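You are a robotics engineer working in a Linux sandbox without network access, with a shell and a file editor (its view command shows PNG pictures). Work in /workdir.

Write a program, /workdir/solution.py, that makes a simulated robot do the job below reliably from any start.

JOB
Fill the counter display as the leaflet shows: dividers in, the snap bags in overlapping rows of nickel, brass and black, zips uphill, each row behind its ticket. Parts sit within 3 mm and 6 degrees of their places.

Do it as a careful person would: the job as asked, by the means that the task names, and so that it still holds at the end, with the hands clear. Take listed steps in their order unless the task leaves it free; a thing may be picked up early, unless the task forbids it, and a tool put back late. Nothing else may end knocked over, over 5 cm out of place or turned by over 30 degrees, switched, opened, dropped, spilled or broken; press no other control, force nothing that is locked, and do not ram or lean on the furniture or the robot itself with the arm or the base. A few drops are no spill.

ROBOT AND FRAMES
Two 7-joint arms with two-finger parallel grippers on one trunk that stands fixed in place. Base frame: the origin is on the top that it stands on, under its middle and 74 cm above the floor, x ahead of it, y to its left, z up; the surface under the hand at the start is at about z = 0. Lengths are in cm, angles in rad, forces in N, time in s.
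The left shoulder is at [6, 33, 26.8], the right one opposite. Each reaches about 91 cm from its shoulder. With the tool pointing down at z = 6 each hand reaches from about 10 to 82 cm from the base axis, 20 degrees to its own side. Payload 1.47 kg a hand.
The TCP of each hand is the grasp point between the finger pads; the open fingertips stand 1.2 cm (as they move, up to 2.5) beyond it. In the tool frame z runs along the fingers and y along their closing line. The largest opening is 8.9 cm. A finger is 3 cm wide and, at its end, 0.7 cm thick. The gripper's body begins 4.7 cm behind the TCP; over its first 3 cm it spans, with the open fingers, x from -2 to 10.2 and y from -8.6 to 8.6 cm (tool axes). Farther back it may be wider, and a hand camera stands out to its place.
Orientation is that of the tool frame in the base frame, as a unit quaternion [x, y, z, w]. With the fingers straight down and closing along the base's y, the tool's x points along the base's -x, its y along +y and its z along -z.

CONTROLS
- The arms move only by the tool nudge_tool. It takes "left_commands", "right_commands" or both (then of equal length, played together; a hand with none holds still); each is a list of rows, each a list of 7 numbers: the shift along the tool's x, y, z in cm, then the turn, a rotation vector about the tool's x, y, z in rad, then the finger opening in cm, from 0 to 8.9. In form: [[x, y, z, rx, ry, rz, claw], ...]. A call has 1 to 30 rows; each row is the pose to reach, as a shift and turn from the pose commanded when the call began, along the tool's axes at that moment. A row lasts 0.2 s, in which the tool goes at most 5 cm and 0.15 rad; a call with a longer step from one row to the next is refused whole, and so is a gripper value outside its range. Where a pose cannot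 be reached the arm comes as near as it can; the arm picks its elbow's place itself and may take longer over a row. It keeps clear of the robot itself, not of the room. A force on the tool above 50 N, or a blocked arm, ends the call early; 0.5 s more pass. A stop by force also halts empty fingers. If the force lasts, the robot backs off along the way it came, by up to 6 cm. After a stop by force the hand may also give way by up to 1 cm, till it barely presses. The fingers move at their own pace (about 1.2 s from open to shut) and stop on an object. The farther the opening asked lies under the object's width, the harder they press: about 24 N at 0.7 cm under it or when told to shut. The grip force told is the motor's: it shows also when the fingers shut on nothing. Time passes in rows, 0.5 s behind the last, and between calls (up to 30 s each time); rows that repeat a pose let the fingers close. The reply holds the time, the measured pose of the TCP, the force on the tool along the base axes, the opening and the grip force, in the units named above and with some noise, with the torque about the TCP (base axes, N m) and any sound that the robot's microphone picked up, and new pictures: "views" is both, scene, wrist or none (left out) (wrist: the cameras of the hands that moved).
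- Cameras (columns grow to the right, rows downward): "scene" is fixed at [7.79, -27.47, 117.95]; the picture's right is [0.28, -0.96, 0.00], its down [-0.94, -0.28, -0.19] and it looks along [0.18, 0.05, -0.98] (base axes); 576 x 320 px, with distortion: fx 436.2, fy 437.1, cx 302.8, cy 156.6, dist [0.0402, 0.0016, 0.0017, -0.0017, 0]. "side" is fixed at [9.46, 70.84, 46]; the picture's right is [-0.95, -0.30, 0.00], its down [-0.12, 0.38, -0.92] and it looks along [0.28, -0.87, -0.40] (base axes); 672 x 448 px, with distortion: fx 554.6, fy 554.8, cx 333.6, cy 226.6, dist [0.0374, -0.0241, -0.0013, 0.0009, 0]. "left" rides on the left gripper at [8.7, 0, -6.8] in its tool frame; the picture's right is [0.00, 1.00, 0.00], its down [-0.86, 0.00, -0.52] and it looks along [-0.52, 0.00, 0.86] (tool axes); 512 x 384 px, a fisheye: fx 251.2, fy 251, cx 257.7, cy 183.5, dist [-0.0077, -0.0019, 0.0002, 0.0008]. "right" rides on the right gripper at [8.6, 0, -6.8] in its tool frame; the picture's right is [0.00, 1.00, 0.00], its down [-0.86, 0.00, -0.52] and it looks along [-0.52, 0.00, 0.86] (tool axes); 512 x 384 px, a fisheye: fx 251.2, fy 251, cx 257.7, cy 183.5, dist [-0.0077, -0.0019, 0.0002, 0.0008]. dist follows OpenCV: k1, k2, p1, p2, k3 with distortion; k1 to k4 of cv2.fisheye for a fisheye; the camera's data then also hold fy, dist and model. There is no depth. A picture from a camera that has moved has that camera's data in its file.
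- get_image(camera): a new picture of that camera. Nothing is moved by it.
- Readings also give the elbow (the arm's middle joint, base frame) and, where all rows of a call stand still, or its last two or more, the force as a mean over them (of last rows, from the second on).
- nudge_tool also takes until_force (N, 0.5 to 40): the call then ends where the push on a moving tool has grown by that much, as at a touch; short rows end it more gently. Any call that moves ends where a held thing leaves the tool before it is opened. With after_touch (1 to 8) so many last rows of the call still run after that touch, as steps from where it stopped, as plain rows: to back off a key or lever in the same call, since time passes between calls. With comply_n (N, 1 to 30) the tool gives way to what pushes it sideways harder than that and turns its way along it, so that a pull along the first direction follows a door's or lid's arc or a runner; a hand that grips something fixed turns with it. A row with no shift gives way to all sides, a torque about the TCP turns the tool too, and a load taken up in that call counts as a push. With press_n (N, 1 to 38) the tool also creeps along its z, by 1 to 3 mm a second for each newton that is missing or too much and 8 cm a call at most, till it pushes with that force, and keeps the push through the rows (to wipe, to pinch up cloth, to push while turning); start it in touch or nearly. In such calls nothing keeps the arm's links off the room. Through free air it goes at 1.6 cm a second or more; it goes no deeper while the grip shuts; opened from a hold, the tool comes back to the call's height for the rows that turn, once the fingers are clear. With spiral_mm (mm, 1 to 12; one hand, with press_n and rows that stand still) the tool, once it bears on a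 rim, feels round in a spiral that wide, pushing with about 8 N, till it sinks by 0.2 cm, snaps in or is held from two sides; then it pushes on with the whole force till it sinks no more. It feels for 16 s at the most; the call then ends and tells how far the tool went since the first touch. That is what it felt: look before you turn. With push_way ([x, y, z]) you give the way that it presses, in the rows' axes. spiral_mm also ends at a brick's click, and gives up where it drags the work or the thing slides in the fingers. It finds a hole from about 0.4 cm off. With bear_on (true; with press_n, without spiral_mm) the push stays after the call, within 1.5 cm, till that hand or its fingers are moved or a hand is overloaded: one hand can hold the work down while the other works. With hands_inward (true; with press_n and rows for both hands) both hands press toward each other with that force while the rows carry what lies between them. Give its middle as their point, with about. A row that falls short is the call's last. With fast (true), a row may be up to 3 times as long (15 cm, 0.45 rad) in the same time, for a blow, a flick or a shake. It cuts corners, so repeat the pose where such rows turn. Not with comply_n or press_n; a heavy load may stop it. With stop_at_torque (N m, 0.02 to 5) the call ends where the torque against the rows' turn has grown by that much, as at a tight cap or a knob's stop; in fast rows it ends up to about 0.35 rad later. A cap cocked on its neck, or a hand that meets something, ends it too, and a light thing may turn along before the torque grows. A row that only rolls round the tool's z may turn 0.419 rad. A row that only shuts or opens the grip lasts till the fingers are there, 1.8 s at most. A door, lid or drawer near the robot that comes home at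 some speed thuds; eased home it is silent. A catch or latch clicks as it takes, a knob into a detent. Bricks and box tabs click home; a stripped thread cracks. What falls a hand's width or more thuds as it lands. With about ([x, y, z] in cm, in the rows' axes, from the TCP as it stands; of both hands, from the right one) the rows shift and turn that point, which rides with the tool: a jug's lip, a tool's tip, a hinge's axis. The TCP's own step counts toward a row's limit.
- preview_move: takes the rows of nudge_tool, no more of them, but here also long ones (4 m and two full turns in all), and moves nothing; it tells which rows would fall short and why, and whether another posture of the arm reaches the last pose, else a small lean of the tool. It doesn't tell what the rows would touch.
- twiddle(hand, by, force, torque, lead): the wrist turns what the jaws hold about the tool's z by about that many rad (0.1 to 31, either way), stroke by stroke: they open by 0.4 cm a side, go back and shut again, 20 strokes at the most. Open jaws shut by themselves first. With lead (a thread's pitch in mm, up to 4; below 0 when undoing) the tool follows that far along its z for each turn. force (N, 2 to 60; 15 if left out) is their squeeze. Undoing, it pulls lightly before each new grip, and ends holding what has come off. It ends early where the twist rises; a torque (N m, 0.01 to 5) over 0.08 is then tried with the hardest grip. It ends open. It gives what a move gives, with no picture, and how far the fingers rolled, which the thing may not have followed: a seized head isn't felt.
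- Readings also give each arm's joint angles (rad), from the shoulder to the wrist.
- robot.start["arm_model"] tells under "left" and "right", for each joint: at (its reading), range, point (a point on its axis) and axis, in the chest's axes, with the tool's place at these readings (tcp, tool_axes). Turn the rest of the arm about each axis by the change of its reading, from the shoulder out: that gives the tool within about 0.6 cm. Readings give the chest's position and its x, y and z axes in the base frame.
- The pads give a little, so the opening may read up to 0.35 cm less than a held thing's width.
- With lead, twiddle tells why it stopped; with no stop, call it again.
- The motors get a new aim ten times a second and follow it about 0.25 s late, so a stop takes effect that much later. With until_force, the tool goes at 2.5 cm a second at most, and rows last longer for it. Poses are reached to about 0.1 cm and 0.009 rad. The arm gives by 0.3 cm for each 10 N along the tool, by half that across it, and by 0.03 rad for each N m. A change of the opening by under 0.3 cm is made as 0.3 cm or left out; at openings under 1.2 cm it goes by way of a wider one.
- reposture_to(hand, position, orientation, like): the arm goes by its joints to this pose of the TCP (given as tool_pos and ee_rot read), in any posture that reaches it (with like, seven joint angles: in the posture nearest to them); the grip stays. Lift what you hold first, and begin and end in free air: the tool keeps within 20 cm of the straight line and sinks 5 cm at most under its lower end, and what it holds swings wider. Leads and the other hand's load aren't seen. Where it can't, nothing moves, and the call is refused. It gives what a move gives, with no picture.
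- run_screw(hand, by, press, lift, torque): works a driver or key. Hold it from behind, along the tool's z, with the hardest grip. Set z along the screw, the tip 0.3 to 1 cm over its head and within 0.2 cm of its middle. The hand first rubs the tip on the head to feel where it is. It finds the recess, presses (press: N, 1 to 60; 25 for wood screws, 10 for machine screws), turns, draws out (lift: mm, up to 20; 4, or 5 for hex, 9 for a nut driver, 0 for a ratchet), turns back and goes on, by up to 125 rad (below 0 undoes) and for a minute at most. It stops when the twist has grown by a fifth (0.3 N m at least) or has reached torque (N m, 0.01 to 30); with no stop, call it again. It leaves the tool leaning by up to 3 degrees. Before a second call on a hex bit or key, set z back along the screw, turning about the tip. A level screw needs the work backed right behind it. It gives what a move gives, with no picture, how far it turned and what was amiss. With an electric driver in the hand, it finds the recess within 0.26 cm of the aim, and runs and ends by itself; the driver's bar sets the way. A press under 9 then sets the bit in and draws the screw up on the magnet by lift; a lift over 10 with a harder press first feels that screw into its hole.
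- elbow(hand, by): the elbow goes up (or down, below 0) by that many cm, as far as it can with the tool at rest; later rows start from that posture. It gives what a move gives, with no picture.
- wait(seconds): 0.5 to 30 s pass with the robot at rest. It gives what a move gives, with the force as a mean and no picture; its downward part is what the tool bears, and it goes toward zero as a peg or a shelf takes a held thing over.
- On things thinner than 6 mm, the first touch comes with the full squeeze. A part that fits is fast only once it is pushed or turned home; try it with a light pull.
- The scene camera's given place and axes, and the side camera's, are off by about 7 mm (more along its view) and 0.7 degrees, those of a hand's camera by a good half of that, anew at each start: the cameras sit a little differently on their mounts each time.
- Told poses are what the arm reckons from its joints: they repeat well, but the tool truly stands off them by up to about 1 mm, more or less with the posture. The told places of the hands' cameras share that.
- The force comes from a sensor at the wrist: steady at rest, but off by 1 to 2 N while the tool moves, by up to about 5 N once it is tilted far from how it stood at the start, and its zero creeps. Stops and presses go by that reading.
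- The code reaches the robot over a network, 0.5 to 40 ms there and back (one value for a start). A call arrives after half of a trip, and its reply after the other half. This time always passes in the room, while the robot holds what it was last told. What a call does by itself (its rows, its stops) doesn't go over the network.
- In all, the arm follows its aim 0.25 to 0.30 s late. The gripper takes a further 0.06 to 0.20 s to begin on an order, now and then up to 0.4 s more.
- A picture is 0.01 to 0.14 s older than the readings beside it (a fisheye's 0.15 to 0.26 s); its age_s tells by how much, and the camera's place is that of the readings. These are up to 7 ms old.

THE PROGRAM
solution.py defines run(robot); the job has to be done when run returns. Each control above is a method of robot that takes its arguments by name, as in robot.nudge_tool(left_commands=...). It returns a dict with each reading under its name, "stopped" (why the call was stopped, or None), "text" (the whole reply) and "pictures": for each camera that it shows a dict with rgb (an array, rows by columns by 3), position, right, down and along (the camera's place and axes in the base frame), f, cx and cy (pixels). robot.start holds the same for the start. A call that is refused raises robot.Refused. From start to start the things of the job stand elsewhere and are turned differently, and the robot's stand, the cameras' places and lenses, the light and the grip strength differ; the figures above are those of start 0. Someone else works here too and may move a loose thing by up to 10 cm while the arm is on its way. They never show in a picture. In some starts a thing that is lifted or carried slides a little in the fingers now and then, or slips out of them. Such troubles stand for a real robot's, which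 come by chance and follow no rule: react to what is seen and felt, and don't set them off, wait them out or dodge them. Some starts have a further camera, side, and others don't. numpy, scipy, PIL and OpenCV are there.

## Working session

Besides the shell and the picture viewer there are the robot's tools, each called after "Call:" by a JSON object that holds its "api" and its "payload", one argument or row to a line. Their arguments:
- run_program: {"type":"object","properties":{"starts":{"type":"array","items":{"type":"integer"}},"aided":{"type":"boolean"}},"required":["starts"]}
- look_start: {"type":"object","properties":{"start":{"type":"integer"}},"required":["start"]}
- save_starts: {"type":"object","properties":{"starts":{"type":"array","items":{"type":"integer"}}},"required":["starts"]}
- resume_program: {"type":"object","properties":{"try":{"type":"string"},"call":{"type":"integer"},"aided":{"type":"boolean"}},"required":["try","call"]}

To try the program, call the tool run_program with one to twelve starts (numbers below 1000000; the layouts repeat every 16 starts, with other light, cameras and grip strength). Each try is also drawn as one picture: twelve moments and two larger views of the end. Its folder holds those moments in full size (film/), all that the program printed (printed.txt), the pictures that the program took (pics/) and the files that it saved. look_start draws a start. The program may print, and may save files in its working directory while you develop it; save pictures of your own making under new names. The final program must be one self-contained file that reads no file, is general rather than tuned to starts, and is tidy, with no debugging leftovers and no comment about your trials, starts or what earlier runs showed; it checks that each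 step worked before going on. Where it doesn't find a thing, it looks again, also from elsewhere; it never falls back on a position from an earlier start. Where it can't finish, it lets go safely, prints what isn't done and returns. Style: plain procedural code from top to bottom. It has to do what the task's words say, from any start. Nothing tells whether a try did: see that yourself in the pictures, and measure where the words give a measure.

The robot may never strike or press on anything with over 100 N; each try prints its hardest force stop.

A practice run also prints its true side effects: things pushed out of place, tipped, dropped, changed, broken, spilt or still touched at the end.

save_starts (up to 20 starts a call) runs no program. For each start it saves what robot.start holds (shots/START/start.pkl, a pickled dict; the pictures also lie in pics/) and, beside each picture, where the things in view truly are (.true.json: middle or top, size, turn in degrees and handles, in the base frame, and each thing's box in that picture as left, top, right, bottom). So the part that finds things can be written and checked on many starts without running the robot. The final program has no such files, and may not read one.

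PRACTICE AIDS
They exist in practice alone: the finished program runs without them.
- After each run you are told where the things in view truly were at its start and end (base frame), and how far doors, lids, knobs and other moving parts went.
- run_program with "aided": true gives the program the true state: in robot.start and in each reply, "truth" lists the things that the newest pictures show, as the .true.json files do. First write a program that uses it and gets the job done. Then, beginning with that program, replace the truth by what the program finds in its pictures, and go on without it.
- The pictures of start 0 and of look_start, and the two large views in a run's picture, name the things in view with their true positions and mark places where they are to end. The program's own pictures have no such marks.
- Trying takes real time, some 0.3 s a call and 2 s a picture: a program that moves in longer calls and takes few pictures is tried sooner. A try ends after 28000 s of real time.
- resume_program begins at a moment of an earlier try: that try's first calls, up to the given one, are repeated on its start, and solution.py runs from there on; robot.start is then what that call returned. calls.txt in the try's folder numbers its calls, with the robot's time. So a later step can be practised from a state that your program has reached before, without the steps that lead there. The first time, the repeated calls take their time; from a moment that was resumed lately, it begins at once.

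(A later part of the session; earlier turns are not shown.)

Call:
{"api": "run_program", "payload": {
  "starts": [160,161,162,163,164,165,166,167,168,169,170,171]
}}

```text
start 160: the program ran to its end; ended at 644 s after 503 calls; force stops 0; side effects: none; picture: runs/042_start160/film.png
truly, at the start (base frame, cm): counter display middle [28.5, -19.9, 2.3], turned -80.0 degrees; nickel snap bag middle [22.3, 0.0, 0.9], turned -80.0 degrees; nickel snap bag middle [38.5, 9.4, 0.9], turned -94.0 degrees; nickel snap bag middle [15.8, -56.4, 0.9], turned -79.0 degrees; brass snap bag middle [24.5, 18.8, 0.9], turned -117.0 degrees; brass snap bag middle [37.9, 0.6, 0.9], turned -91.0 degrees; brass snap bag middle [25.9, -40.8, 0.9], turned 90.0 degrees; black snap bag middle [20.9, 9.1, 0.9], turned -74.0 degrees; black snap bag middle [44.1, 18.7, 0.9], turned -73.0 degrees; black snap bag middle [19.7, -47.9, 0.9], turned -93.0 degrees; row divider middle [49.6, -46.9, 2.7], turned -22.0 degrees; row divider middle [53.0, -48.3, 2.7], turned -22.0 degrees; nickel ticket middle [35.4, -55.9, 2.2], turned -98.0 degrees; brass ticket middle [37.6, -40.5, 2.2], turned -98.0 degrees; black ticket middle [36.5, -48.2, 2.2], turned -98.0 degrees; counter display leaflet middle [58.6, -11.0, 13.3], turned -98.0 degrees
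truly, at the end (base frame, cm): counter display middle [28.6, -19.9, 2.3], turned -80.0 degrees; nickel snap bag middle [27.8, -11.6, 3.2], turned -80.0 degrees; nickel snap bag middle [22.1, -12.7, 3.2], turned -80.0 degrees; nickel snap bag middle [33.5, -10.6, 3.2], turned -80.0 degrees; brass snap bag middle [23.6, -21.0, 3.2], turned -80.0 degrees; brass snap bag middle [35.0, -18.6, 3.2], turned -80.0 degrees; brass snap bag middle [29.4, -20.3, 3.2], turned -80.0 degrees; black snap bag middle [36.5, -26.9, 3.2], turned -80.0 degrees; black snap bag middle [25.1, -28.9, 3.2], turned -80.0 degrees; black snap bag middle [30.8, -28.0, 3.2], turned -80.0 degrees; row divider middle [30.2, -23.8, 2.9], turned 100.0 degrees; row divider middle [28.8, -15.7, 2.9], turned 100.0 degrees; nickel ticket middle [16.8, -13.7, 2.4], turned -80.0 degrees; brass ticket middle [18.2, -21.7, 2.4], turned -80.0 degrees; black ticket middle [19.7, -29.8, 2.4], turned -80.0 degrees; white snap cap middle [27.8, -72.6, 0.9], turned -90.0 degrees
real 1080 s, 81 pictures, 14 done

start 161: the program ran to its end; ended at 1779 s after 1126 calls; force stops 0; side effects: cd nickel2 is still touched; picture: runs/042_start161/film.png
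truly, at the start (base frame, cm): counter display middle [35.8, -19.7, 2.3], turned 19.0 degrees; nickel snap bag middle [19.0, 0.8, 0.9], turned -96.0 degrees; nickel snap bag middle [37.6, 8.6, 0.9], turned -88.0 degrees; nickel snap bag middle [18.9, -56.4, 0.9], turned -98.0 degrees; brass snap bag middle [16.8, 17.5, 0.9], turned -92.0 degrees; brass snap bag middle [40.4, 0.0, 0.9], turned -85.0 degrees; brass snap bag middle [22.0, -40.8, 0.9], turned -88.0 degrees; black snap bag middle [21.9, 10.2, 0.9], turned -87.0 degrees; black snap bag middle [36.7, 17.9, 0.9], turned -17.0 degrees; black snap bag middle [21.9, -47.7, 0.9], turned -91.0 degrees; row divider middle [45.9, -50.6, 2.7], turned -3.0 degrees; row divider middle [49.5, -50.8, 2.7], turned -3.0 degrees; nickel ticket middle [34.8, -56.0, 2.2], turned -84.0 degrees; brass ticket middle [33.0, -40.5, 2.2], turned -84.0 degrees; black ticket middle [33.9, -48.3, 2.2], turned -84.0 degrees; counter display leaflet middle [66.0, -19.9, 13.3], turned -86.0 degrees
truly, at the end (base frame, cm): counter display middle [35.9, -19.8, 2.3], turned 20.0 degrees; nickel snap bag middle [25.9, -16.4, 3.2], turned 20.0 degrees; nickel snap bag middle [31.8, 10.4, 0.8], turned -163.0 degrees; nickel snap bag middle [29.6, -29.3, 3.9], turned -90.0 degrees; brass snap bag middle [16.8, 17.5, 0.9], turned -92.0 degrees; brass snap bag middle [40.4, 13.5, 0.9], turned -156.0 degrees; brass snap bag middle [22.0, -40.8, 0.9], turned -88.0 degrees; black snap bag middle [47.1, -1.5, 0.9], turned -118.0 degrees; black snap bag middle [45.8, 8.3, 0.9], turned -57.0 degrees; black snap bag middle [41.6, -10.8, 3.2], turned 20.0 degrees; row divider middle [39.4, -17.5, 2.9], turned 20.0 degrees; row divider middle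 [31.6, -20.3, 2.9], turned 20.0 degrees; nickel ticket middle [34.8, -56.0, 2.2], turned -84.0 degrees; brass ticket middle [33.0, -40.5, 2.2], turned -84.0 degrees; black ticket middle [33.9, -48.3, 2.2], turned -84.0 degrees; ticket rest middle [33.9, -48.3, 0.8], turned -84.0 degrees
Not finished: no nickel bag can be found and brought to its place
real 2581 s, 200 pictures, 5 done

start 162: the program ran to its end; ended at 1445 s after 1015 calls; force stops 0; side effects: none; picture: runs/042_start162/film.png
truly, at the start (base frame, cm): counter display middle [35.9, -18.2, 2.3], turned -172.0 degrees; nickel snap bag middle [14.7, -9.3, 0.9], turned -113.0 degrees; nickel snap bag middle [47.1, 6.9, 0.9], turned -98.0 degrees; nickel snap bag middle [19.9, -57.7, 0.9], turned -78.0 degrees; brass snap bag middle [17.5, 16.5, 0.9], turned -103.0 degrees; brass snap bag middle [34.3, -0.7, 0.9], turned -91.0 degrees; brass snap bag middle [21.2, -36.8, 0.9], turned -84.0 degrees; black snap bag middle [18.6, 4.6, 0.9], turned -75.0 degrees; black snap bag middle [37.9, 16.5, 0.9], turned -123.0 degrees; black snap bag middle [22.2, -46.1, 0.9], turned -125.0 degrees; row divider middle [46.1, -48.2, 2.7], turned 31.0 degrees; row divider middle [49.2, -46.4, 2.7], turned 31.0 degrees; nickel ticket middle [33.9, -53.0, 2.2], turned -86.0 degrees; brass ticket middle [33.0, -37.4, 2.2], turned -86.0 degrees; black ticket middle [33.4, -45.2, 2.2], turned -86.0 degrees; counter display leaflet middle [64.1, -12.3, 13.3], turned -88.0 degrees
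truly, at the end (base frame, cm): counter display middle [35.8, -18.3, 2.3], turned -171.0 degrees; nickel snap bag middle [43.2, -12.0, 3.2], turned -171.0 degrees; nickel snap bag middle [45.0, -23.5, 3.2], turned -171.0 degrees; nickel snap bag middle [44.6, -17.7, 3.2], turned -171.0 degrees; brass snap bag middle [35.1, -13.3, 3.2], turned -171.0 degrees; brass snap bag middle [36.8, -24.8, 3.2], turned -171.0 degrees; brass snap bag middle [36.3, -19.0, 3.2], turned -171.0 degrees; black snap bag middle [28.7, -26.1, 3.2], turned 9.0 degrees; black snap bag middle [27.8, -20.4, 3.2], turned -171.0 degrees; black snap bag middle [27.5, -14.5, 3.2], turned -171.0 degrees; row divider middle [31.8, -19.9, 2.9], turned 9.0 degrees; row divider middle [40.0, -18.6, 2.9], turned 9.0 degrees; nickel ticket middle [42.3, -6.7, 2.4], turned -171.0 degrees; brass ticket middle [34.2, -7.9, 2.4], turned -171.0 degrees; black ticket middle [26.0, -9.2, 2.4], turned -171.0 degrees; cloth fence middle [14.5, 83.0, 0.5], turned -90.0 degrees
real 2191 s, 181 pictures, 14 done

start 163: the program ran to its end; ended at 601 s after 486 calls; force stops 0; side effects: none; picture: runs/042_start163/film.png
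truly, at the start (base frame, cm): counter display middle [27.7, 55.5, 2.3], turned -99.0 degrees; nickel snap bag middle [19.0, 75.0, 0.9], turned -78.0 degrees; nickel snap bag middle [33.1, 82.4, 0.9], turned -85.0 degrees; nickel snap bag middle [5.1, 20.9, 0.9], turned 91.0 degrees; brass snap bag middle [11.8, 93.4, 0.9], turned -132.0 degrees; brass snap bag middle [34.1, 74.3, 0.9], turned -97.0 degrees; brass snap bag middle [19.8, 35.7, 0.9], turned -95.0 degrees; black snap bag middle [15.1, 83.0, 0.9], turned -94.0 degrees; black snap bag middle [41.9, 91.4, 0.9], turned 102.0 degrees; black snap bag middle [18.0, 26.2, 0.9], turned -106.0 degrees; row divider middle [35.4, 25.5, 2.7], turned 7.0 degrees; row divider middle [39.0, 26.0, 2.7], turned 7.0 degrees; nickel ticket middle [28.5, 19.2, 2.2], turned -90.0 degrees; brass ticket middle [28.5, 34.8, 2.2], turned -90.0 degrees; black ticket middle [28.5, 27.0, 2.2], turned -90.0 degrees; blue snap cap middle [33.2, 7.6, 0.9], turned -90.0 degrees
truly, at the end (base frame, cm): counter display middle [27.6, 55.5, 2.3], turned -99.0 degrees; nickel snap bag middle [35.3, 62.9, 3.2], turned -99.0 degrees; nickel snap bag middle [29.6, 63.7, 3.2], turned -99.0 degrees; nickel snap bag middle [23.8, 64.2, 3.2], turned -99.0 degrees; brass snap bag middle [34.0, 54.4, 3.2], turned -99.0 degrees; brass snap bag middle [28.3, 55.4, 3.2], turned -99.0 degrees; brass snap bag middle [22.6, 56.3, 3.2], turned -99.0 degrees; black snap bag middle [32.8, 46.3, 3.2], turned -99.0 degrees; black snap bag middle [27.1, 47.4, 3.2], turned -99.0 degrees; black snap bag middle [21.3, 48.1, 3.2], turned -99.0 degrees; row divider middle [27.9, 51.3, 2.9], turned 81.0 degrees; row divider middle [29.2, 59.4, 2.9], turned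 81.0 degrees; nickel ticket middle [18.5, 65.3, 2.4], turned -99.0 degrees; brass ticket middle [17.2, 57.1, 2.4], turned -99.0 degrees; black ticket middle [15.9, 49.0, 2.4], turned -99.0 degrees
real 993 s, 72 pictures, 14 done

start 164: the program ran to its end; ended at 914 s after 584 calls; force stops 0; side effects: none; picture: runs/042_start164/film.png
truly, at the start (base frame, cm): counter display middle [27.5, -19.5, 2.3], turned 180.0 degrees; nickel snap bag middle [20.0, -1.9, 0.9], turned -87.0 degrees; nickel snap bag middle [37.9, 9.6, 0.9], turned -96.0 degrees; nickel snap bag middle [20.9, -57.5, 0.9], turned -82.0 degrees; brass snap bag middle [20.7, 20.1, 0.9], turned -74.0 degrees; brass snap bag middle [37.8, -2.3, 0.9], turned -75.0 degrees; brass snap bag middle [21.0, -37.5, 0.9], turned -63.0 degrees; black snap bag middle [13.1, 6.0, 0.9], turned -97.0 degrees; black snap bag middle [44.6, 19.2, 0.9], turned -77.0 degrees; black snap bag middle [17.5, -46.4, 0.9], turned -91.0 degrees; row divider middle [41.0, -46.3, 2.7], turned 11.0 degrees; row divider middle [44.6, -45.7, 2.7], turned 11.0 degrees; nickel ticket middle [32.6, -54.9, 2.2], turned -91.0 degrees; brass ticket middle [32.8, -39.3, 2.2], turned -91.0 degrees; black ticket middle [32.7, -47.1, 2.2], turned -91.0 degrees; counter display leaflet middle [61.8, -17.5, 13.3], turned -85.0 degrees
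truly, at the end (base frame, cm): counter display middle [27.5, -19.4, 2.3], turned 180.0 degrees; nickel snap bag middle [34.4, -18.5, 3.8], turned -79.0 degrees; nickel snap bag middle [37.9, 9.6, 0.9], turned -96.0 degrees; nickel snap bag middle [20.9, -57.5, 0.9], turned -82.0 degrees; brass snap bag middle [20.7, 20.1, 0.9], turned -74.0 degrees; brass snap bag middle [37.8, -2.3, 0.9], turned -75.0 degrees; brass snap bag middle [21.0, -37.5, 0.9], turned -63.0 degrees; black snap bag middle [13.1, 6.0, 0.9], turned -97.0 degrees; black snap bag middle [44.6, 19.2, 0.9], turned -77.0 degrees; black snap bag middle [17.5, -46.4, 0.9], turned -91.0 degrees; row divider middle [23.4, -20.2, 2.9], turned 180.0 degrees; row divider middle [31.6, -20.4, 2.9], turned 0.0 degrees; nickel ticket middle [32.6, -54.9, 2.2], turned -91.0 degrees; brass ticket middle [32.8, -39.3, 2.2], turned -91.0 degrees; black ticket middle [32.7, -47.1, 2.2], turned -91.0 degrees; counter display leaflet middle [61.8, -17.5, 13.3], turned -85.0 degrees
Not finished: no nickel bag can be found and brought to its place
real 1393 s, 113 pictures, 2 done

start 165: the program ran to its end; ended at 1053 s after 676 calls; force stops 0; side effects: none; picture: runs/042_start165/film.png
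truly, at the start (base frame, cm): counter display middle [33.0, -19.9, 2.3], turned -89.0 degrees; nickel snap bag middle [16.9, -6.1, 0.9], turned 177.0 degrees; nickel snap bag middle [37.6, 9.1, 0.9], turned -104.0 degrees; nickel snap bag middle [17.0, -60.4, 0.9], turned 118.0 degrees; brass snap bag middle [10.6, 12.6, 0.9], turned -116.0 degrees; brass snap bag middle [36.9, -2.5, 0.9], turned -81.0 degrees; brass snap bag middle [20.4, -40.4, 0.9], turned -96.0 degrees; black snap bag middle [25.3, 11.5, 0.9], turned -88.0 degrees; black snap bag middle [24.8, 19.2, 0.9], turned -88.0 degrees; black snap bag middle [18.1, -50.8, 0.9], turned -73.0 degrees; row divider middle [40.1, -45.4, 2.7], turned 2.0 degrees; row divider middle [43.7, -45.3, 2.7], turned 2.0 degrees; nickel ticket middle [32.5, -57.6, 2.2], turned -93.0 degrees; brass ticket middle [33.2, -42.1, 2.2], turned -93.0 degrees; black ticket middle [32.8, -49.8, 2.2], turned -93.0 degrees; white snap cap middle [27.8, -72.6, 0.9], turned -90.0 degrees
truly, at the end (base frame, cm): counter display middle [33.0, -19.9, 2.3], turned -89.0 degrees; nickel snap bag middle [29.9, 14.6, 0.9], turned 93.0 degrees; nickel snap bag middle [33.6, -12.0, 3.2], turned -89.0 degrees; nickel snap bag middle [39.4, -11.7, 3.2], turned -89.0 degrees; brass snap bag middle [10.6, 12.6, 0.9], turned -116.0 degrees; brass snap bag middle [39.5, -19.8, 3.2], turned -89.0 degrees; brass snap bag middle [20.4, -40.4, 0.9], turned -96.0 degrees; black snap bag middle [25.5, 9.3, 0.9], turned -87.0 degrees; black snap bag middle [24.8, 19.9, 0.9], turned -87.0 degrees; black snap bag middle [39.6, -28.1, 3.2], turned -89.0 degrees; row divider middle [33.9, -15.8, 2.9], turned 91.0 degrees; row divider middle [34.0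, -24.0, 2.9], turned 91.0 degrees; nickel ticket middle [32.5, -57.6, 2.2], turned -93.0 degrees; brass ticket middle [33.2, -42.1, 2.2], turned -93.0 degrees; black ticket middle [32.8, -49.8, 2.2], turned -93.0 degrees; stock carton middle [37.0, 32.0, 3.0], turned -90.0 degrees
Not finished: no nickel bag can be found and brought to its place
real 1612 s, 122 pictures, 5 done

start 166: the program ran to its end; ended at 1277 s after 834 calls; force stops 0; side effects: cd black0 is still touched; picture: runs/042_start166/film.png
truly, at the start (base frame, cm): counter display middle [32.9, -18.0, 2.3], turned -89.0 degrees; nickel snap bag middle [12.1, -11.5, 0.9], turned -72.0 degrees; nickel snap bag middle [48.7, 1.6, 0.9], turned -103.0 degrees; nickel snap bag middle [16.7, -58.6, 0.9], turned -109.0 degrees; brass snap bag middle [12.7, 14.5, 0.9], turned 160.0 degrees; brass snap bag middle [36.4, 4.3, 0.9], turned -95.0 degrees; brass snap bag middle [17.5, -37.6, 0.9], turned 161.0 degrees; black snap bag middle [13.3, 3.2, 0.9], turned -85.0 degrees; black snap bag middle [28.0, 19.9, 0.9], turned -95.0 degrees; black snap bag middle [17.0, -48.2, 0.9], turned -105.0 degrees; row divider middle [42.6, -48.2, 2.7], turned -12.0 degrees; row divider middle [46.1, -48.9, 2.7], turned -12.0 degrees; nickel ticket middle [32.4, -56.8, 2.2], turned -90.0 degrees; brass ticket middle [32.5, -41.2, 2.2], turned -90.0 degrees; black ticket middle [32.4, -49.0, 2.2], turned -90.0 degrees; white snap cap middle [27.8, -72.6, 0.9], turned -90.0 degrees
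truly, at the end (base frame, cm): counter display middle [32.9, -18.0, 2.3], turned -89.0 degrees; nickel snap bag middle [33.6, -9.5, 3.2], turned -89.0 degrees; nickel snap bag middle [39.4, -9.9, 3.2], turned -89.0 degrees; nickel snap bag middle [22.1, -55.4, 0.9], turned -85.0 degrees; brass snap bag middle [12.7, 14.5, 0.9], turned 160.0 degrees; brass snap bag middle [39.5, -18.1, 3.2], turned -89.0 degrees; brass snap bag middle [33.7, -18.0, 3.2], turned -89.0 degrees; black snap bag middle [25.9, -18.8, 4.1], turned -153.0 degrees; black snap bag middle [39.6, -26.2, 3.2], turned -89.0 degrees; black snap bag middle [10.7, -72.9, 0.9], turned 169.0 degrees; row divider middle [33.9, -22.1, 2.9], turned 91.0 degrees; row divider middle [33.8, -13.9, 2.9], turned 90.0 degrees; nickel ticket middle [30.8, -56.6, 2.2], turned -89.0 degrees; brass ticket middle [30.8, -41.2, 2.2], turned -90.0 degrees; black ticket middle [30.7, -48.8, 2.2], turned -90.0 degrees; ticket rest middle [30.7, -48.9, 0.8], turned -90.0 degrees
Not finished: no black bag can be found and brought to its place
real 1973 s, 156 pictures, 7 done

start 167: the program ran to its end; ended at 731 s after 533 calls; force stops 0; side effects: none; picture: runs/042_start167/film.png
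truly, at the start (base frame, cm): counter display middle [31.5, -18.4, 2.3], turned -83.0 degrees; nickel snap bag middle [20.8, 0.6, 0.9], turned -92.0 degrees; nickel snap bag middle [38.6, 7.9, 0.9], turned -91.0 degrees; nickel snap bag middle [12.9, -48.0, 0.9], turned -82.0 degrees; brass snap bag middle [13.8, 17.1, 0.9], turned -112.0 degrees; brass snap bag middle [31.6, 0.6, 0.9], turned -97.0 degrees; brass snap bag middle [19.6, -39.0, 0.9], turned 96.0 degrees; black snap bag middle [19.6, 7.8, 0.9], turned -91.0 degrees; black snap bag middle [35.1, 15.1, 0.9], turned -92.0 degrees; black snap bag middle [23.8, -50.0, 0.9], turned -87.0 degrees; row divider middle [39.0, -48.0, 2.7], turned 0.0 degrees; row divider middle [42.6, -48.0, 2.7], turned 0.0 degrees; nickel ticket middle [33.5, -55.8, 2.2], turned -90.0 degrees; brass ticket middle [33.5, -40.2, 2.2], turned -90.0 degrees; black ticket middle [33.5, -48.0, 2.2], turned -90.0 degrees; counter display leaflet middle [57.1, -22.3, 13.3], turned -86.0 degrees
truly, at the end (base frame, cm): counter display middle [30.9, -18.6, 2.3], turned -82.0 degrees; nickel snap bag middle [36.3, -9.2, 3.2], turned -82.0 degrees; nickel snap bag middle [30.6, -10.4, 3.2], turned -82.0 degrees; nickel snap bag middle [24.8, -11.0, 3.2], turned -82.0 degrees; brass snap bag middle [25.9, -19.3, 3.2], turned -82.0 degrees; brass snap bag middle [37.4, -17.7, 3.2], turned -82.0 degrees; brass snap bag middle [31.7, -18.4, 3.2], turned -82.0 degrees; black snap bag middle [27.0, -27.4, 3.2], turned -82.0 degrees; black snap bag middle [32.8, -26.6, 3.2], turned -82.0 degrees; black snap bag middle [38.6, -26.1, 3.2], turned -82.0 degrees; row divider middle [32.4, -22.5, 2.9], turned 98.0 degrees; row divider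 middle [31.3, -14.3, 2.9], turned 98.0 degrees; nickel ticket middle [19.4, -11.8, 2.4], turned -82.0 degrees; brass ticket middle [20.5, -19.9, 2.4], turned -82.0 degrees; black ticket middle [21.7, -28.1, 2.4], turned -82.0 degrees; cloth fence middle [14.5, 83.0, 0.5], turned -90.0 degrees
real 1172 s, 86 pictures, 14 done

start 168: the program ran to its end; ended at 534 s after 414 calls; force stops 0; side effects: cd brass0 is still touched; picture: runs/042_start168/film.png
truly, at the start (base frame, cm): counter display middle [36.7, -20.9, 2.3], turned -91.0 degrees; nickel snap bag middle [18.3, -1.3, 0.9], turned -85.0 degrees; nickel snap bag middle [40.8, 8.6, 0.9], turned -74.0 degrees; nickel snap bag middle [18.6, -57.1, 0.9], turned -85.0 degrees; brass snap bag middle [14.1, 18.1, 0.9], turned -65.0 degrees; brass snap bag middle [37.5, -2.7, 0.9], turned -85.0 degrees; brass snap bag middle [17.8, -30.7, 0.9], turned -91.0 degrees; black snap bag middle [25.5, 10.3, 0.9], turned -96.0 degrees; black snap bag middle [43.3, 19.3, 0.9], turned -114.0 degrees; black snap bag middle [24.4, -48.3, 0.9], turned -117.0 degrees; row divider middle [43.3, -49.6, 2.7], turned -23.0 degrees; row divider middle [46.7, -51.0, 2.7], turned -23.0 degrees; nickel ticket middle [33.5, -55.8, 2.2], turned -90.0 degrees; brass ticket middle [33.5, -40.2, 2.2], turned -90.0 degrees; black ticket middle [33.5, -48.0, 2.2], turned -90.0 degrees; white snap cap middle [27.8, -72.6, 0.9], turned -90.0 degrees
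truly, at the end (base frame, cm): counter display middle [36.7, -20.9, 2.3], turned -91.0 degrees; nickel snap bag middle [31.8, -12.5, 3.2], turned -91.0 degrees; nickel snap bag middle [37.6, -12.6, 3.2], turned -91.0 degrees; nickel snap bag middle [43.5, -12.8, 3.2], turned -91.0 degrees; brass snap bag middle [15.7, 77.0, 31.0], turned 82.0 degrees; brass snap bag middle [43.3, -20.9, 3.2], turned -91.0 degrees; brass snap bag middle [37.5, -20.6, 3.2], turned -91.0 degrees; black snap bag middle [37.3, -29.1, 3.2], turned -91.0 degrees; black snap bag middle [43.3, 19.3, 0.9], turned -114.0 degrees; black snap bag middle [43.1, -29.2, 3.2], turned -91.0 degrees; row divider middle [37.6, -25.0, 2.9], turned 89.0 degrees; row divider middle [37.8, -16.8, 2.9], turned 89.0 degrees; nickel ticket middle [33.5, -55.8, 2.2], turned -90.0 degrees; brass ticket middle [33.5, -40.2, 2.2], turned -90.0 degrees; black ticket middle [33.5, -48.0, 2.2], turned -90.0 degrees; ticket rest middle [33.5, -48.0, 0.8], turned -90.0 degrees
Not finished: no brass bag can be found and brought to its place
real 892 s, 77 pictures, 9 done

start 169: the program ran to its end; ended at 931 s after 667 calls; force stops 0; side effects: none; picture: runs/042_start169/film.png
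truly, at the start (base frame, cm): counter display middle [33.8, -19.4, 2.3], turned -88.0 degrees; nickel snap bag middle [11.8, -4.8, 0.9], turned -49.0 degrees; nickel snap bag middle [49.4, 8.8, 0.9], turned -73.0 degrees; nickel snap bag middle [20.6, -57.8, 0.9], turned -113.0 degrees; brass snap bag middle [15.1, 17.6, 0.9], turned -49.0 degrees; brass snap bag middle [35.6, 4.7, 0.9], turned -67.0 degrees; brass snap bag middle [23.1, -39.5, 0.9], turned -99.0 degrees; black snap bag middle [19.9, 5.5, 0.9], turned -103.0 degrees; black snap bag middle [43.0, 18.4, 0.9], turned -89.0 degrees; black snap bag middle [17.5, -48.1, 0.9], turned -101.0 degrees; row divider middle [40.9, -45.8, 2.7], turned 4.0 degrees; row divider middle [44.5, -45.5, 2.7], turned 4.0 degrees; nickel ticket middle [34.0, -55.1, 2.2], turned -86.0 degrees; brass ticket middle [33.1, -39.6, 2.2], turned -86.0 degrees; black ticket middle [33.5, -47.3, 2.2], turned -86.0 degrees; counter display leaflet middle [60.5, -28.1, 13.3], turned -87.0 degrees
truly, at the end (base frame, cm): counter display middle [33.8, -19.4, 2.3], turned -88.0 degrees; nickel snap bag middle [40.0, -11.0, 3.2], turned -88.0 degrees; nickel snap bag middle [28.4, -11.6, 3.2], turned -88.0 degrees; nickel snap bag middle [34.2, -11.2, 3.2], turned -88.0 degrees; brass snap bag middle [28.8, -19.6, 3.2], turned -88.0 degrees; brass snap bag middle [40.3, -19.1, 3.2], turned -88.0 degrees; brass snap bag middle [34.5, -19.0, 3.2], turned -88.0 degrees; black snap bag middle [34.9, -27.6, 3.2], turned -88.0 degrees; black snap bag middle [40.7, -27.4, 3.2], turned -88.0 degrees; black snap bag middle [29.1, -27.8, 3.2], turned -88.0 degrees; row divider middle [34.9, -23.4, 2.9], turned 92.0 degrees; row divider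 middle [34.6, -15.3, 2.9], turned 92.0 degrees; nickel ticket middle [23.0, -11.7, 2.4], turned -88.0 degrees; brass ticket middle [23.3, -19.9, 2.4], turned -88.0 degrees; black ticket middle [23.6, -28.0, 2.4], turned -88.0 degrees; cloth fence middle [14.5, 83.0, 0.5], turned -90.0 degrees
real 1390 s, 109 pictures, 14 done

start 170: the program ran to its end; ended at 730 s after 540 calls; force stops 0; side effects: none; picture: runs/042_start170/film.png
truly, at the start (base frame, cm): counter display middle [26.9, -20.4, 2.3], turned -96.0 degrees; nickel snap bag middle [22.5, -2.1, 0.9], turned 91.0 degrees; nickel snap bag middle [37.2, 8.6, 0.9], turned -94.0 degrees; nickel snap bag middle [21.1, -57.6, 0.9], turned -81.0 degrees; brass snap bag middle [22.9, 19.7, 0.9], turned -74.0 degrees; brass snap bag middle [33.7, -1.9, 0.9], turned -89.0 degrees; brass snap bag middle [19.4, -39.9, 0.9], turned -73.0 degrees; black snap bag middle [14.2, 7.4, 0.9], turned 121.0 degrees; black snap bag middle [48.8, 14.6, 0.9], turned -83.0 degrees; black snap bag middle [20.4, -50.1, 0.9], turned 89.0 degrees; row divider middle [41.3, -48.4, 2.7], turned -7.0 degrees; row divider middle [44.8, -48.8, 2.7], turned -7.0 degrees; nickel ticket middle [32.8, -55.4, 2.2], turned -94.0 degrees; brass ticket middle [33.9, -39.9, 2.2], turned -94.0 degrees; black ticket middle [33.4, -47.7, 2.2], turned -94.0 degrees; white snap cap middle [27.8, -72.6, 0.9], turned -90.0 degrees
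truly, at the end (base frame, cm): counter display middle [26.7, -20.6, 2.3], turned -96.0 degrees; nickel snap bag middle [34.0, -13.0, 3.2], turned -96.0 degrees; nickel snap bag middle [28.3, -12.5, 3.2], turned -96.0 degrees; nickel snap bag middle [22.5, -11.9, 3.2], turned -96.0 degrees; brass snap bag middle [21.7, -20.1, 3.2], turned -96.0 degrees; brass snap bag middle [33.2, -21.2, 3.2], turned -96.0 degrees; brass snap bag middle [27.5, -20.7, 3.2], turned -96.0 degrees; black snap bag middle [32.4, -29.3, 3.2], turned -96.0 degrees; black snap bag middle [20.8, -28.3, 3.2], turned -96.0 degrees; black snap bag middle [26.6, -28.9, 3.2], turned -96.0 degrees; row divider middle [27.2, -24.8, 2.9], turned 84.0 degrees; row divider middle [28.1, -16.6, 2.9], turned 84.0 degrees; nickel ticket middle [17.1, -11.3, 2.4], turned -96.0 degrees; brass ticket middle [16.3, -19.5, 2.4], turned -96.0 degrees; black ticket middle [15.4, -27.7, 2.4], turned -96.0 degrees; white snap cap middle [27.8, -72.6, 0.9], turned -90.0 degrees
real 1196 s, 88 pictures, 14 done

start 171: the program ran to its end; ended at 1464 s after 1061 calls; force stops 0; side effects: none; picture: runs/042_start171/film.png
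truly, at the start (base frame, cm): counter display middle [27.3, -20.2, 2.3], turned -84.0 degrees; nickel snap bag middle [13.3, -1.1, 0.9], turned -80.0 degrees; nickel snap bag middle [37.7, 7.2, 0.9], turned -93.0 degrees; nickel snap bag middle [16.1, -58.6, 0.9], turned -84.0 degrees; brass snap bag middle [18.3, 18.3, 0.9], turned 33.0 degrees; brass snap bag middle [30.3, -0.9, 0.9], turned -78.0 degrees; brass snap bag middle [23.8, -39.4, 0.9], turned -100.0 degrees; black snap bag middle [22.5, 7.1, 0.9], turned -90.0 degrees; black snap bag middle [42.9, 18.4, 0.9], turned -57.0 degrees; black snap bag middle [13.6, -48.2, 0.9], turned -70.0 degrees; row divider middle [47.1, -49.2, 2.7], turned -7.0 degrees; row divider middle [50.7, -49.7, 2.7], turned -7.0 degrees; nickel ticket middle [38.5, -55.6, 2.2], turned -77.0 degrees; brass ticket middle [35.0, -40.4, 2.2], turned -77.0 degrees; black ticket middle [36.8, -48.0, 2.2], turned -77.0 degrees; counter display leaflet middle [61.2, -15.0, 13.3], turned -87.0 degrees
truly, at the end (base frame, cm): counter display middle [27.3, -20.1, 2.3], turned -84.0 degrees; nickel snap bag middle [33.0, -11.2, 3.2], turned -84.0 degrees; nickel snap bag middle [27.2, -11.8, 3.2], turned -84.0 degrees; nickel snap bag middle [21.5, -12.4, 3.2], turned -84.0 degrees; brass snap bag middle [28.0, -18.7, 3.2], turned -84.0 degrees; brass snap bag middle [33.9, -19.8, 3.2], turned -84.0 degrees; brass snap bag middle [22.3, -20.6, 3.2], turned -84.0 degrees; black snap bag middle [65.8, 37.0, 0.9], turned -174.0 degrees; black snap bag middle [34.7, -27.5, 3.2], turned -84.0 degrees; black snap bag middle [23.2, -29.1, 3.2], turned -84.0 degrees; row divider middle [27.9, -15.9, 2.9], turned 96.0 degrees; row divider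 middle [28.7, -24.1, 2.9], turned 96.0 degrees; nickel ticket middle [16.0, -12.9, 2.4], turned -84.0 degrees; brass ticket middle [16.9, -21.1, 2.4], turned -84.0 degrees; black ticket middle [17.7, -29.3, 2.4], turned -84.0 degrees; cloth fence middle [14.5, 83.0, 0.5], turned -90.0 degrees
real 2301 s, 182 pictures, 14 done
```

```bash
cd /workdir; ls; ls runs | tail -15; cat dev/rb.sh
```

```text
__pycache__
dev
dev_bak1
dev_bak2
dev_bak3
dev_bak4
dev_bak5
dev_bak6
dev_bak7
dev_bak8
dev_bak9
pics
runs
shots
solution.py
start0
v
041_start148
041_start149
041_start150
042_start160
042_start161
042_start162
042_start163
042_start164
042_start165
042_start166
042_start167
042_start168
042_start169
042_start170
042_start171
#!/bin/bash
# compact recovery report: run, start, lines
grep -E "DROP|SETBACK|RECOV|GAVE|drag|pinch|lane|relay|missed|stray level" runs/$1_start$2/notes.txt | grep -v "slipped out\|SETBACK the fingers missed" | sed -E 's/ +/ /g; s/\[\(\[.*//; s/SETBACK the //; s/(\.[0-9]{2})[0-9]+/\1/g; s/^\[([0-9]+)\|[0-9]+\]/\1/; s/stray level/S/; s/\[ /[/g' | cut -c1-${4:-70} | head -${3:-14} | tr '\n' ';'; echo
```

```bash
cd /workdir; ls runs/042_start161; wc -l runs/042_start16*/notes.txt; wc -l dev/p*.py
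```

```text
calls.txt
film
film.png
log.pkl
notes.txt
pics
printed.txt
solution.py
st.pkl
   224 runs/042_start160/notes.txt
   508 runs/042_start161/notes.txt
   448 runs/042_start162/notes.txt
   222 runs/042_start163/notes.txt
   258 runs/042_start164/notes.txt
   294 runs/042_start165/notes.txt
   351 runs/042_start166/notes.txt
   236 runs/042_start167/notes.txt
   165 runs/042_start168/notes.txt
   302 runs/042_start169/notes.txt
  3008 total
  125 dev/p1_geom.py
  284 dev/p2_arm.py
   97 dev/p3_cam.py
  469 dev/p4_see.py
  858 dev/p5_job.py
 1833 total
```

```bash
cd /workdir; for s in 160 161 162 163 164 165 166 167 168 169 170 171; do echo "== $s"; cat runs/042_start$s/printed.txt | cut -c1-150 | head -12; done
```

```text
== 160
real 1080 s, 81 pictures, 14 done
== 161
Not finished: no nickel bag can be found and brought to its place
real 2581 s, 200 pictures, 5 done
== 162
real 2191 s, 181 pictures, 14 done
== 163
real 993 s, 72 pictures, 14 done
== 164
Not finished: no nickel bag can be found and brought to its place
real 1393 s, 113 pictures, 2 done
== 165
Not finished: no nickel bag can be found and brought to its place
real 1612 s, 122 pictures, 5 done
== 166
Not finished: no black bag can be found and brought to its place
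real 1973 s, 156 pictures, 7 done
== 167
real 1172 s, 86 pictures, 14 done
== 168
Not finished: no brass bag can be found and brought to its place
real 892 s, 77 pictures, 9 done
== 169
real 1390 s, 109 pictures, 14 done
== 170
real 1196 s, 88 pictures, 14 done
== 171
real 2301 s, 182 pictures, 14 done
```

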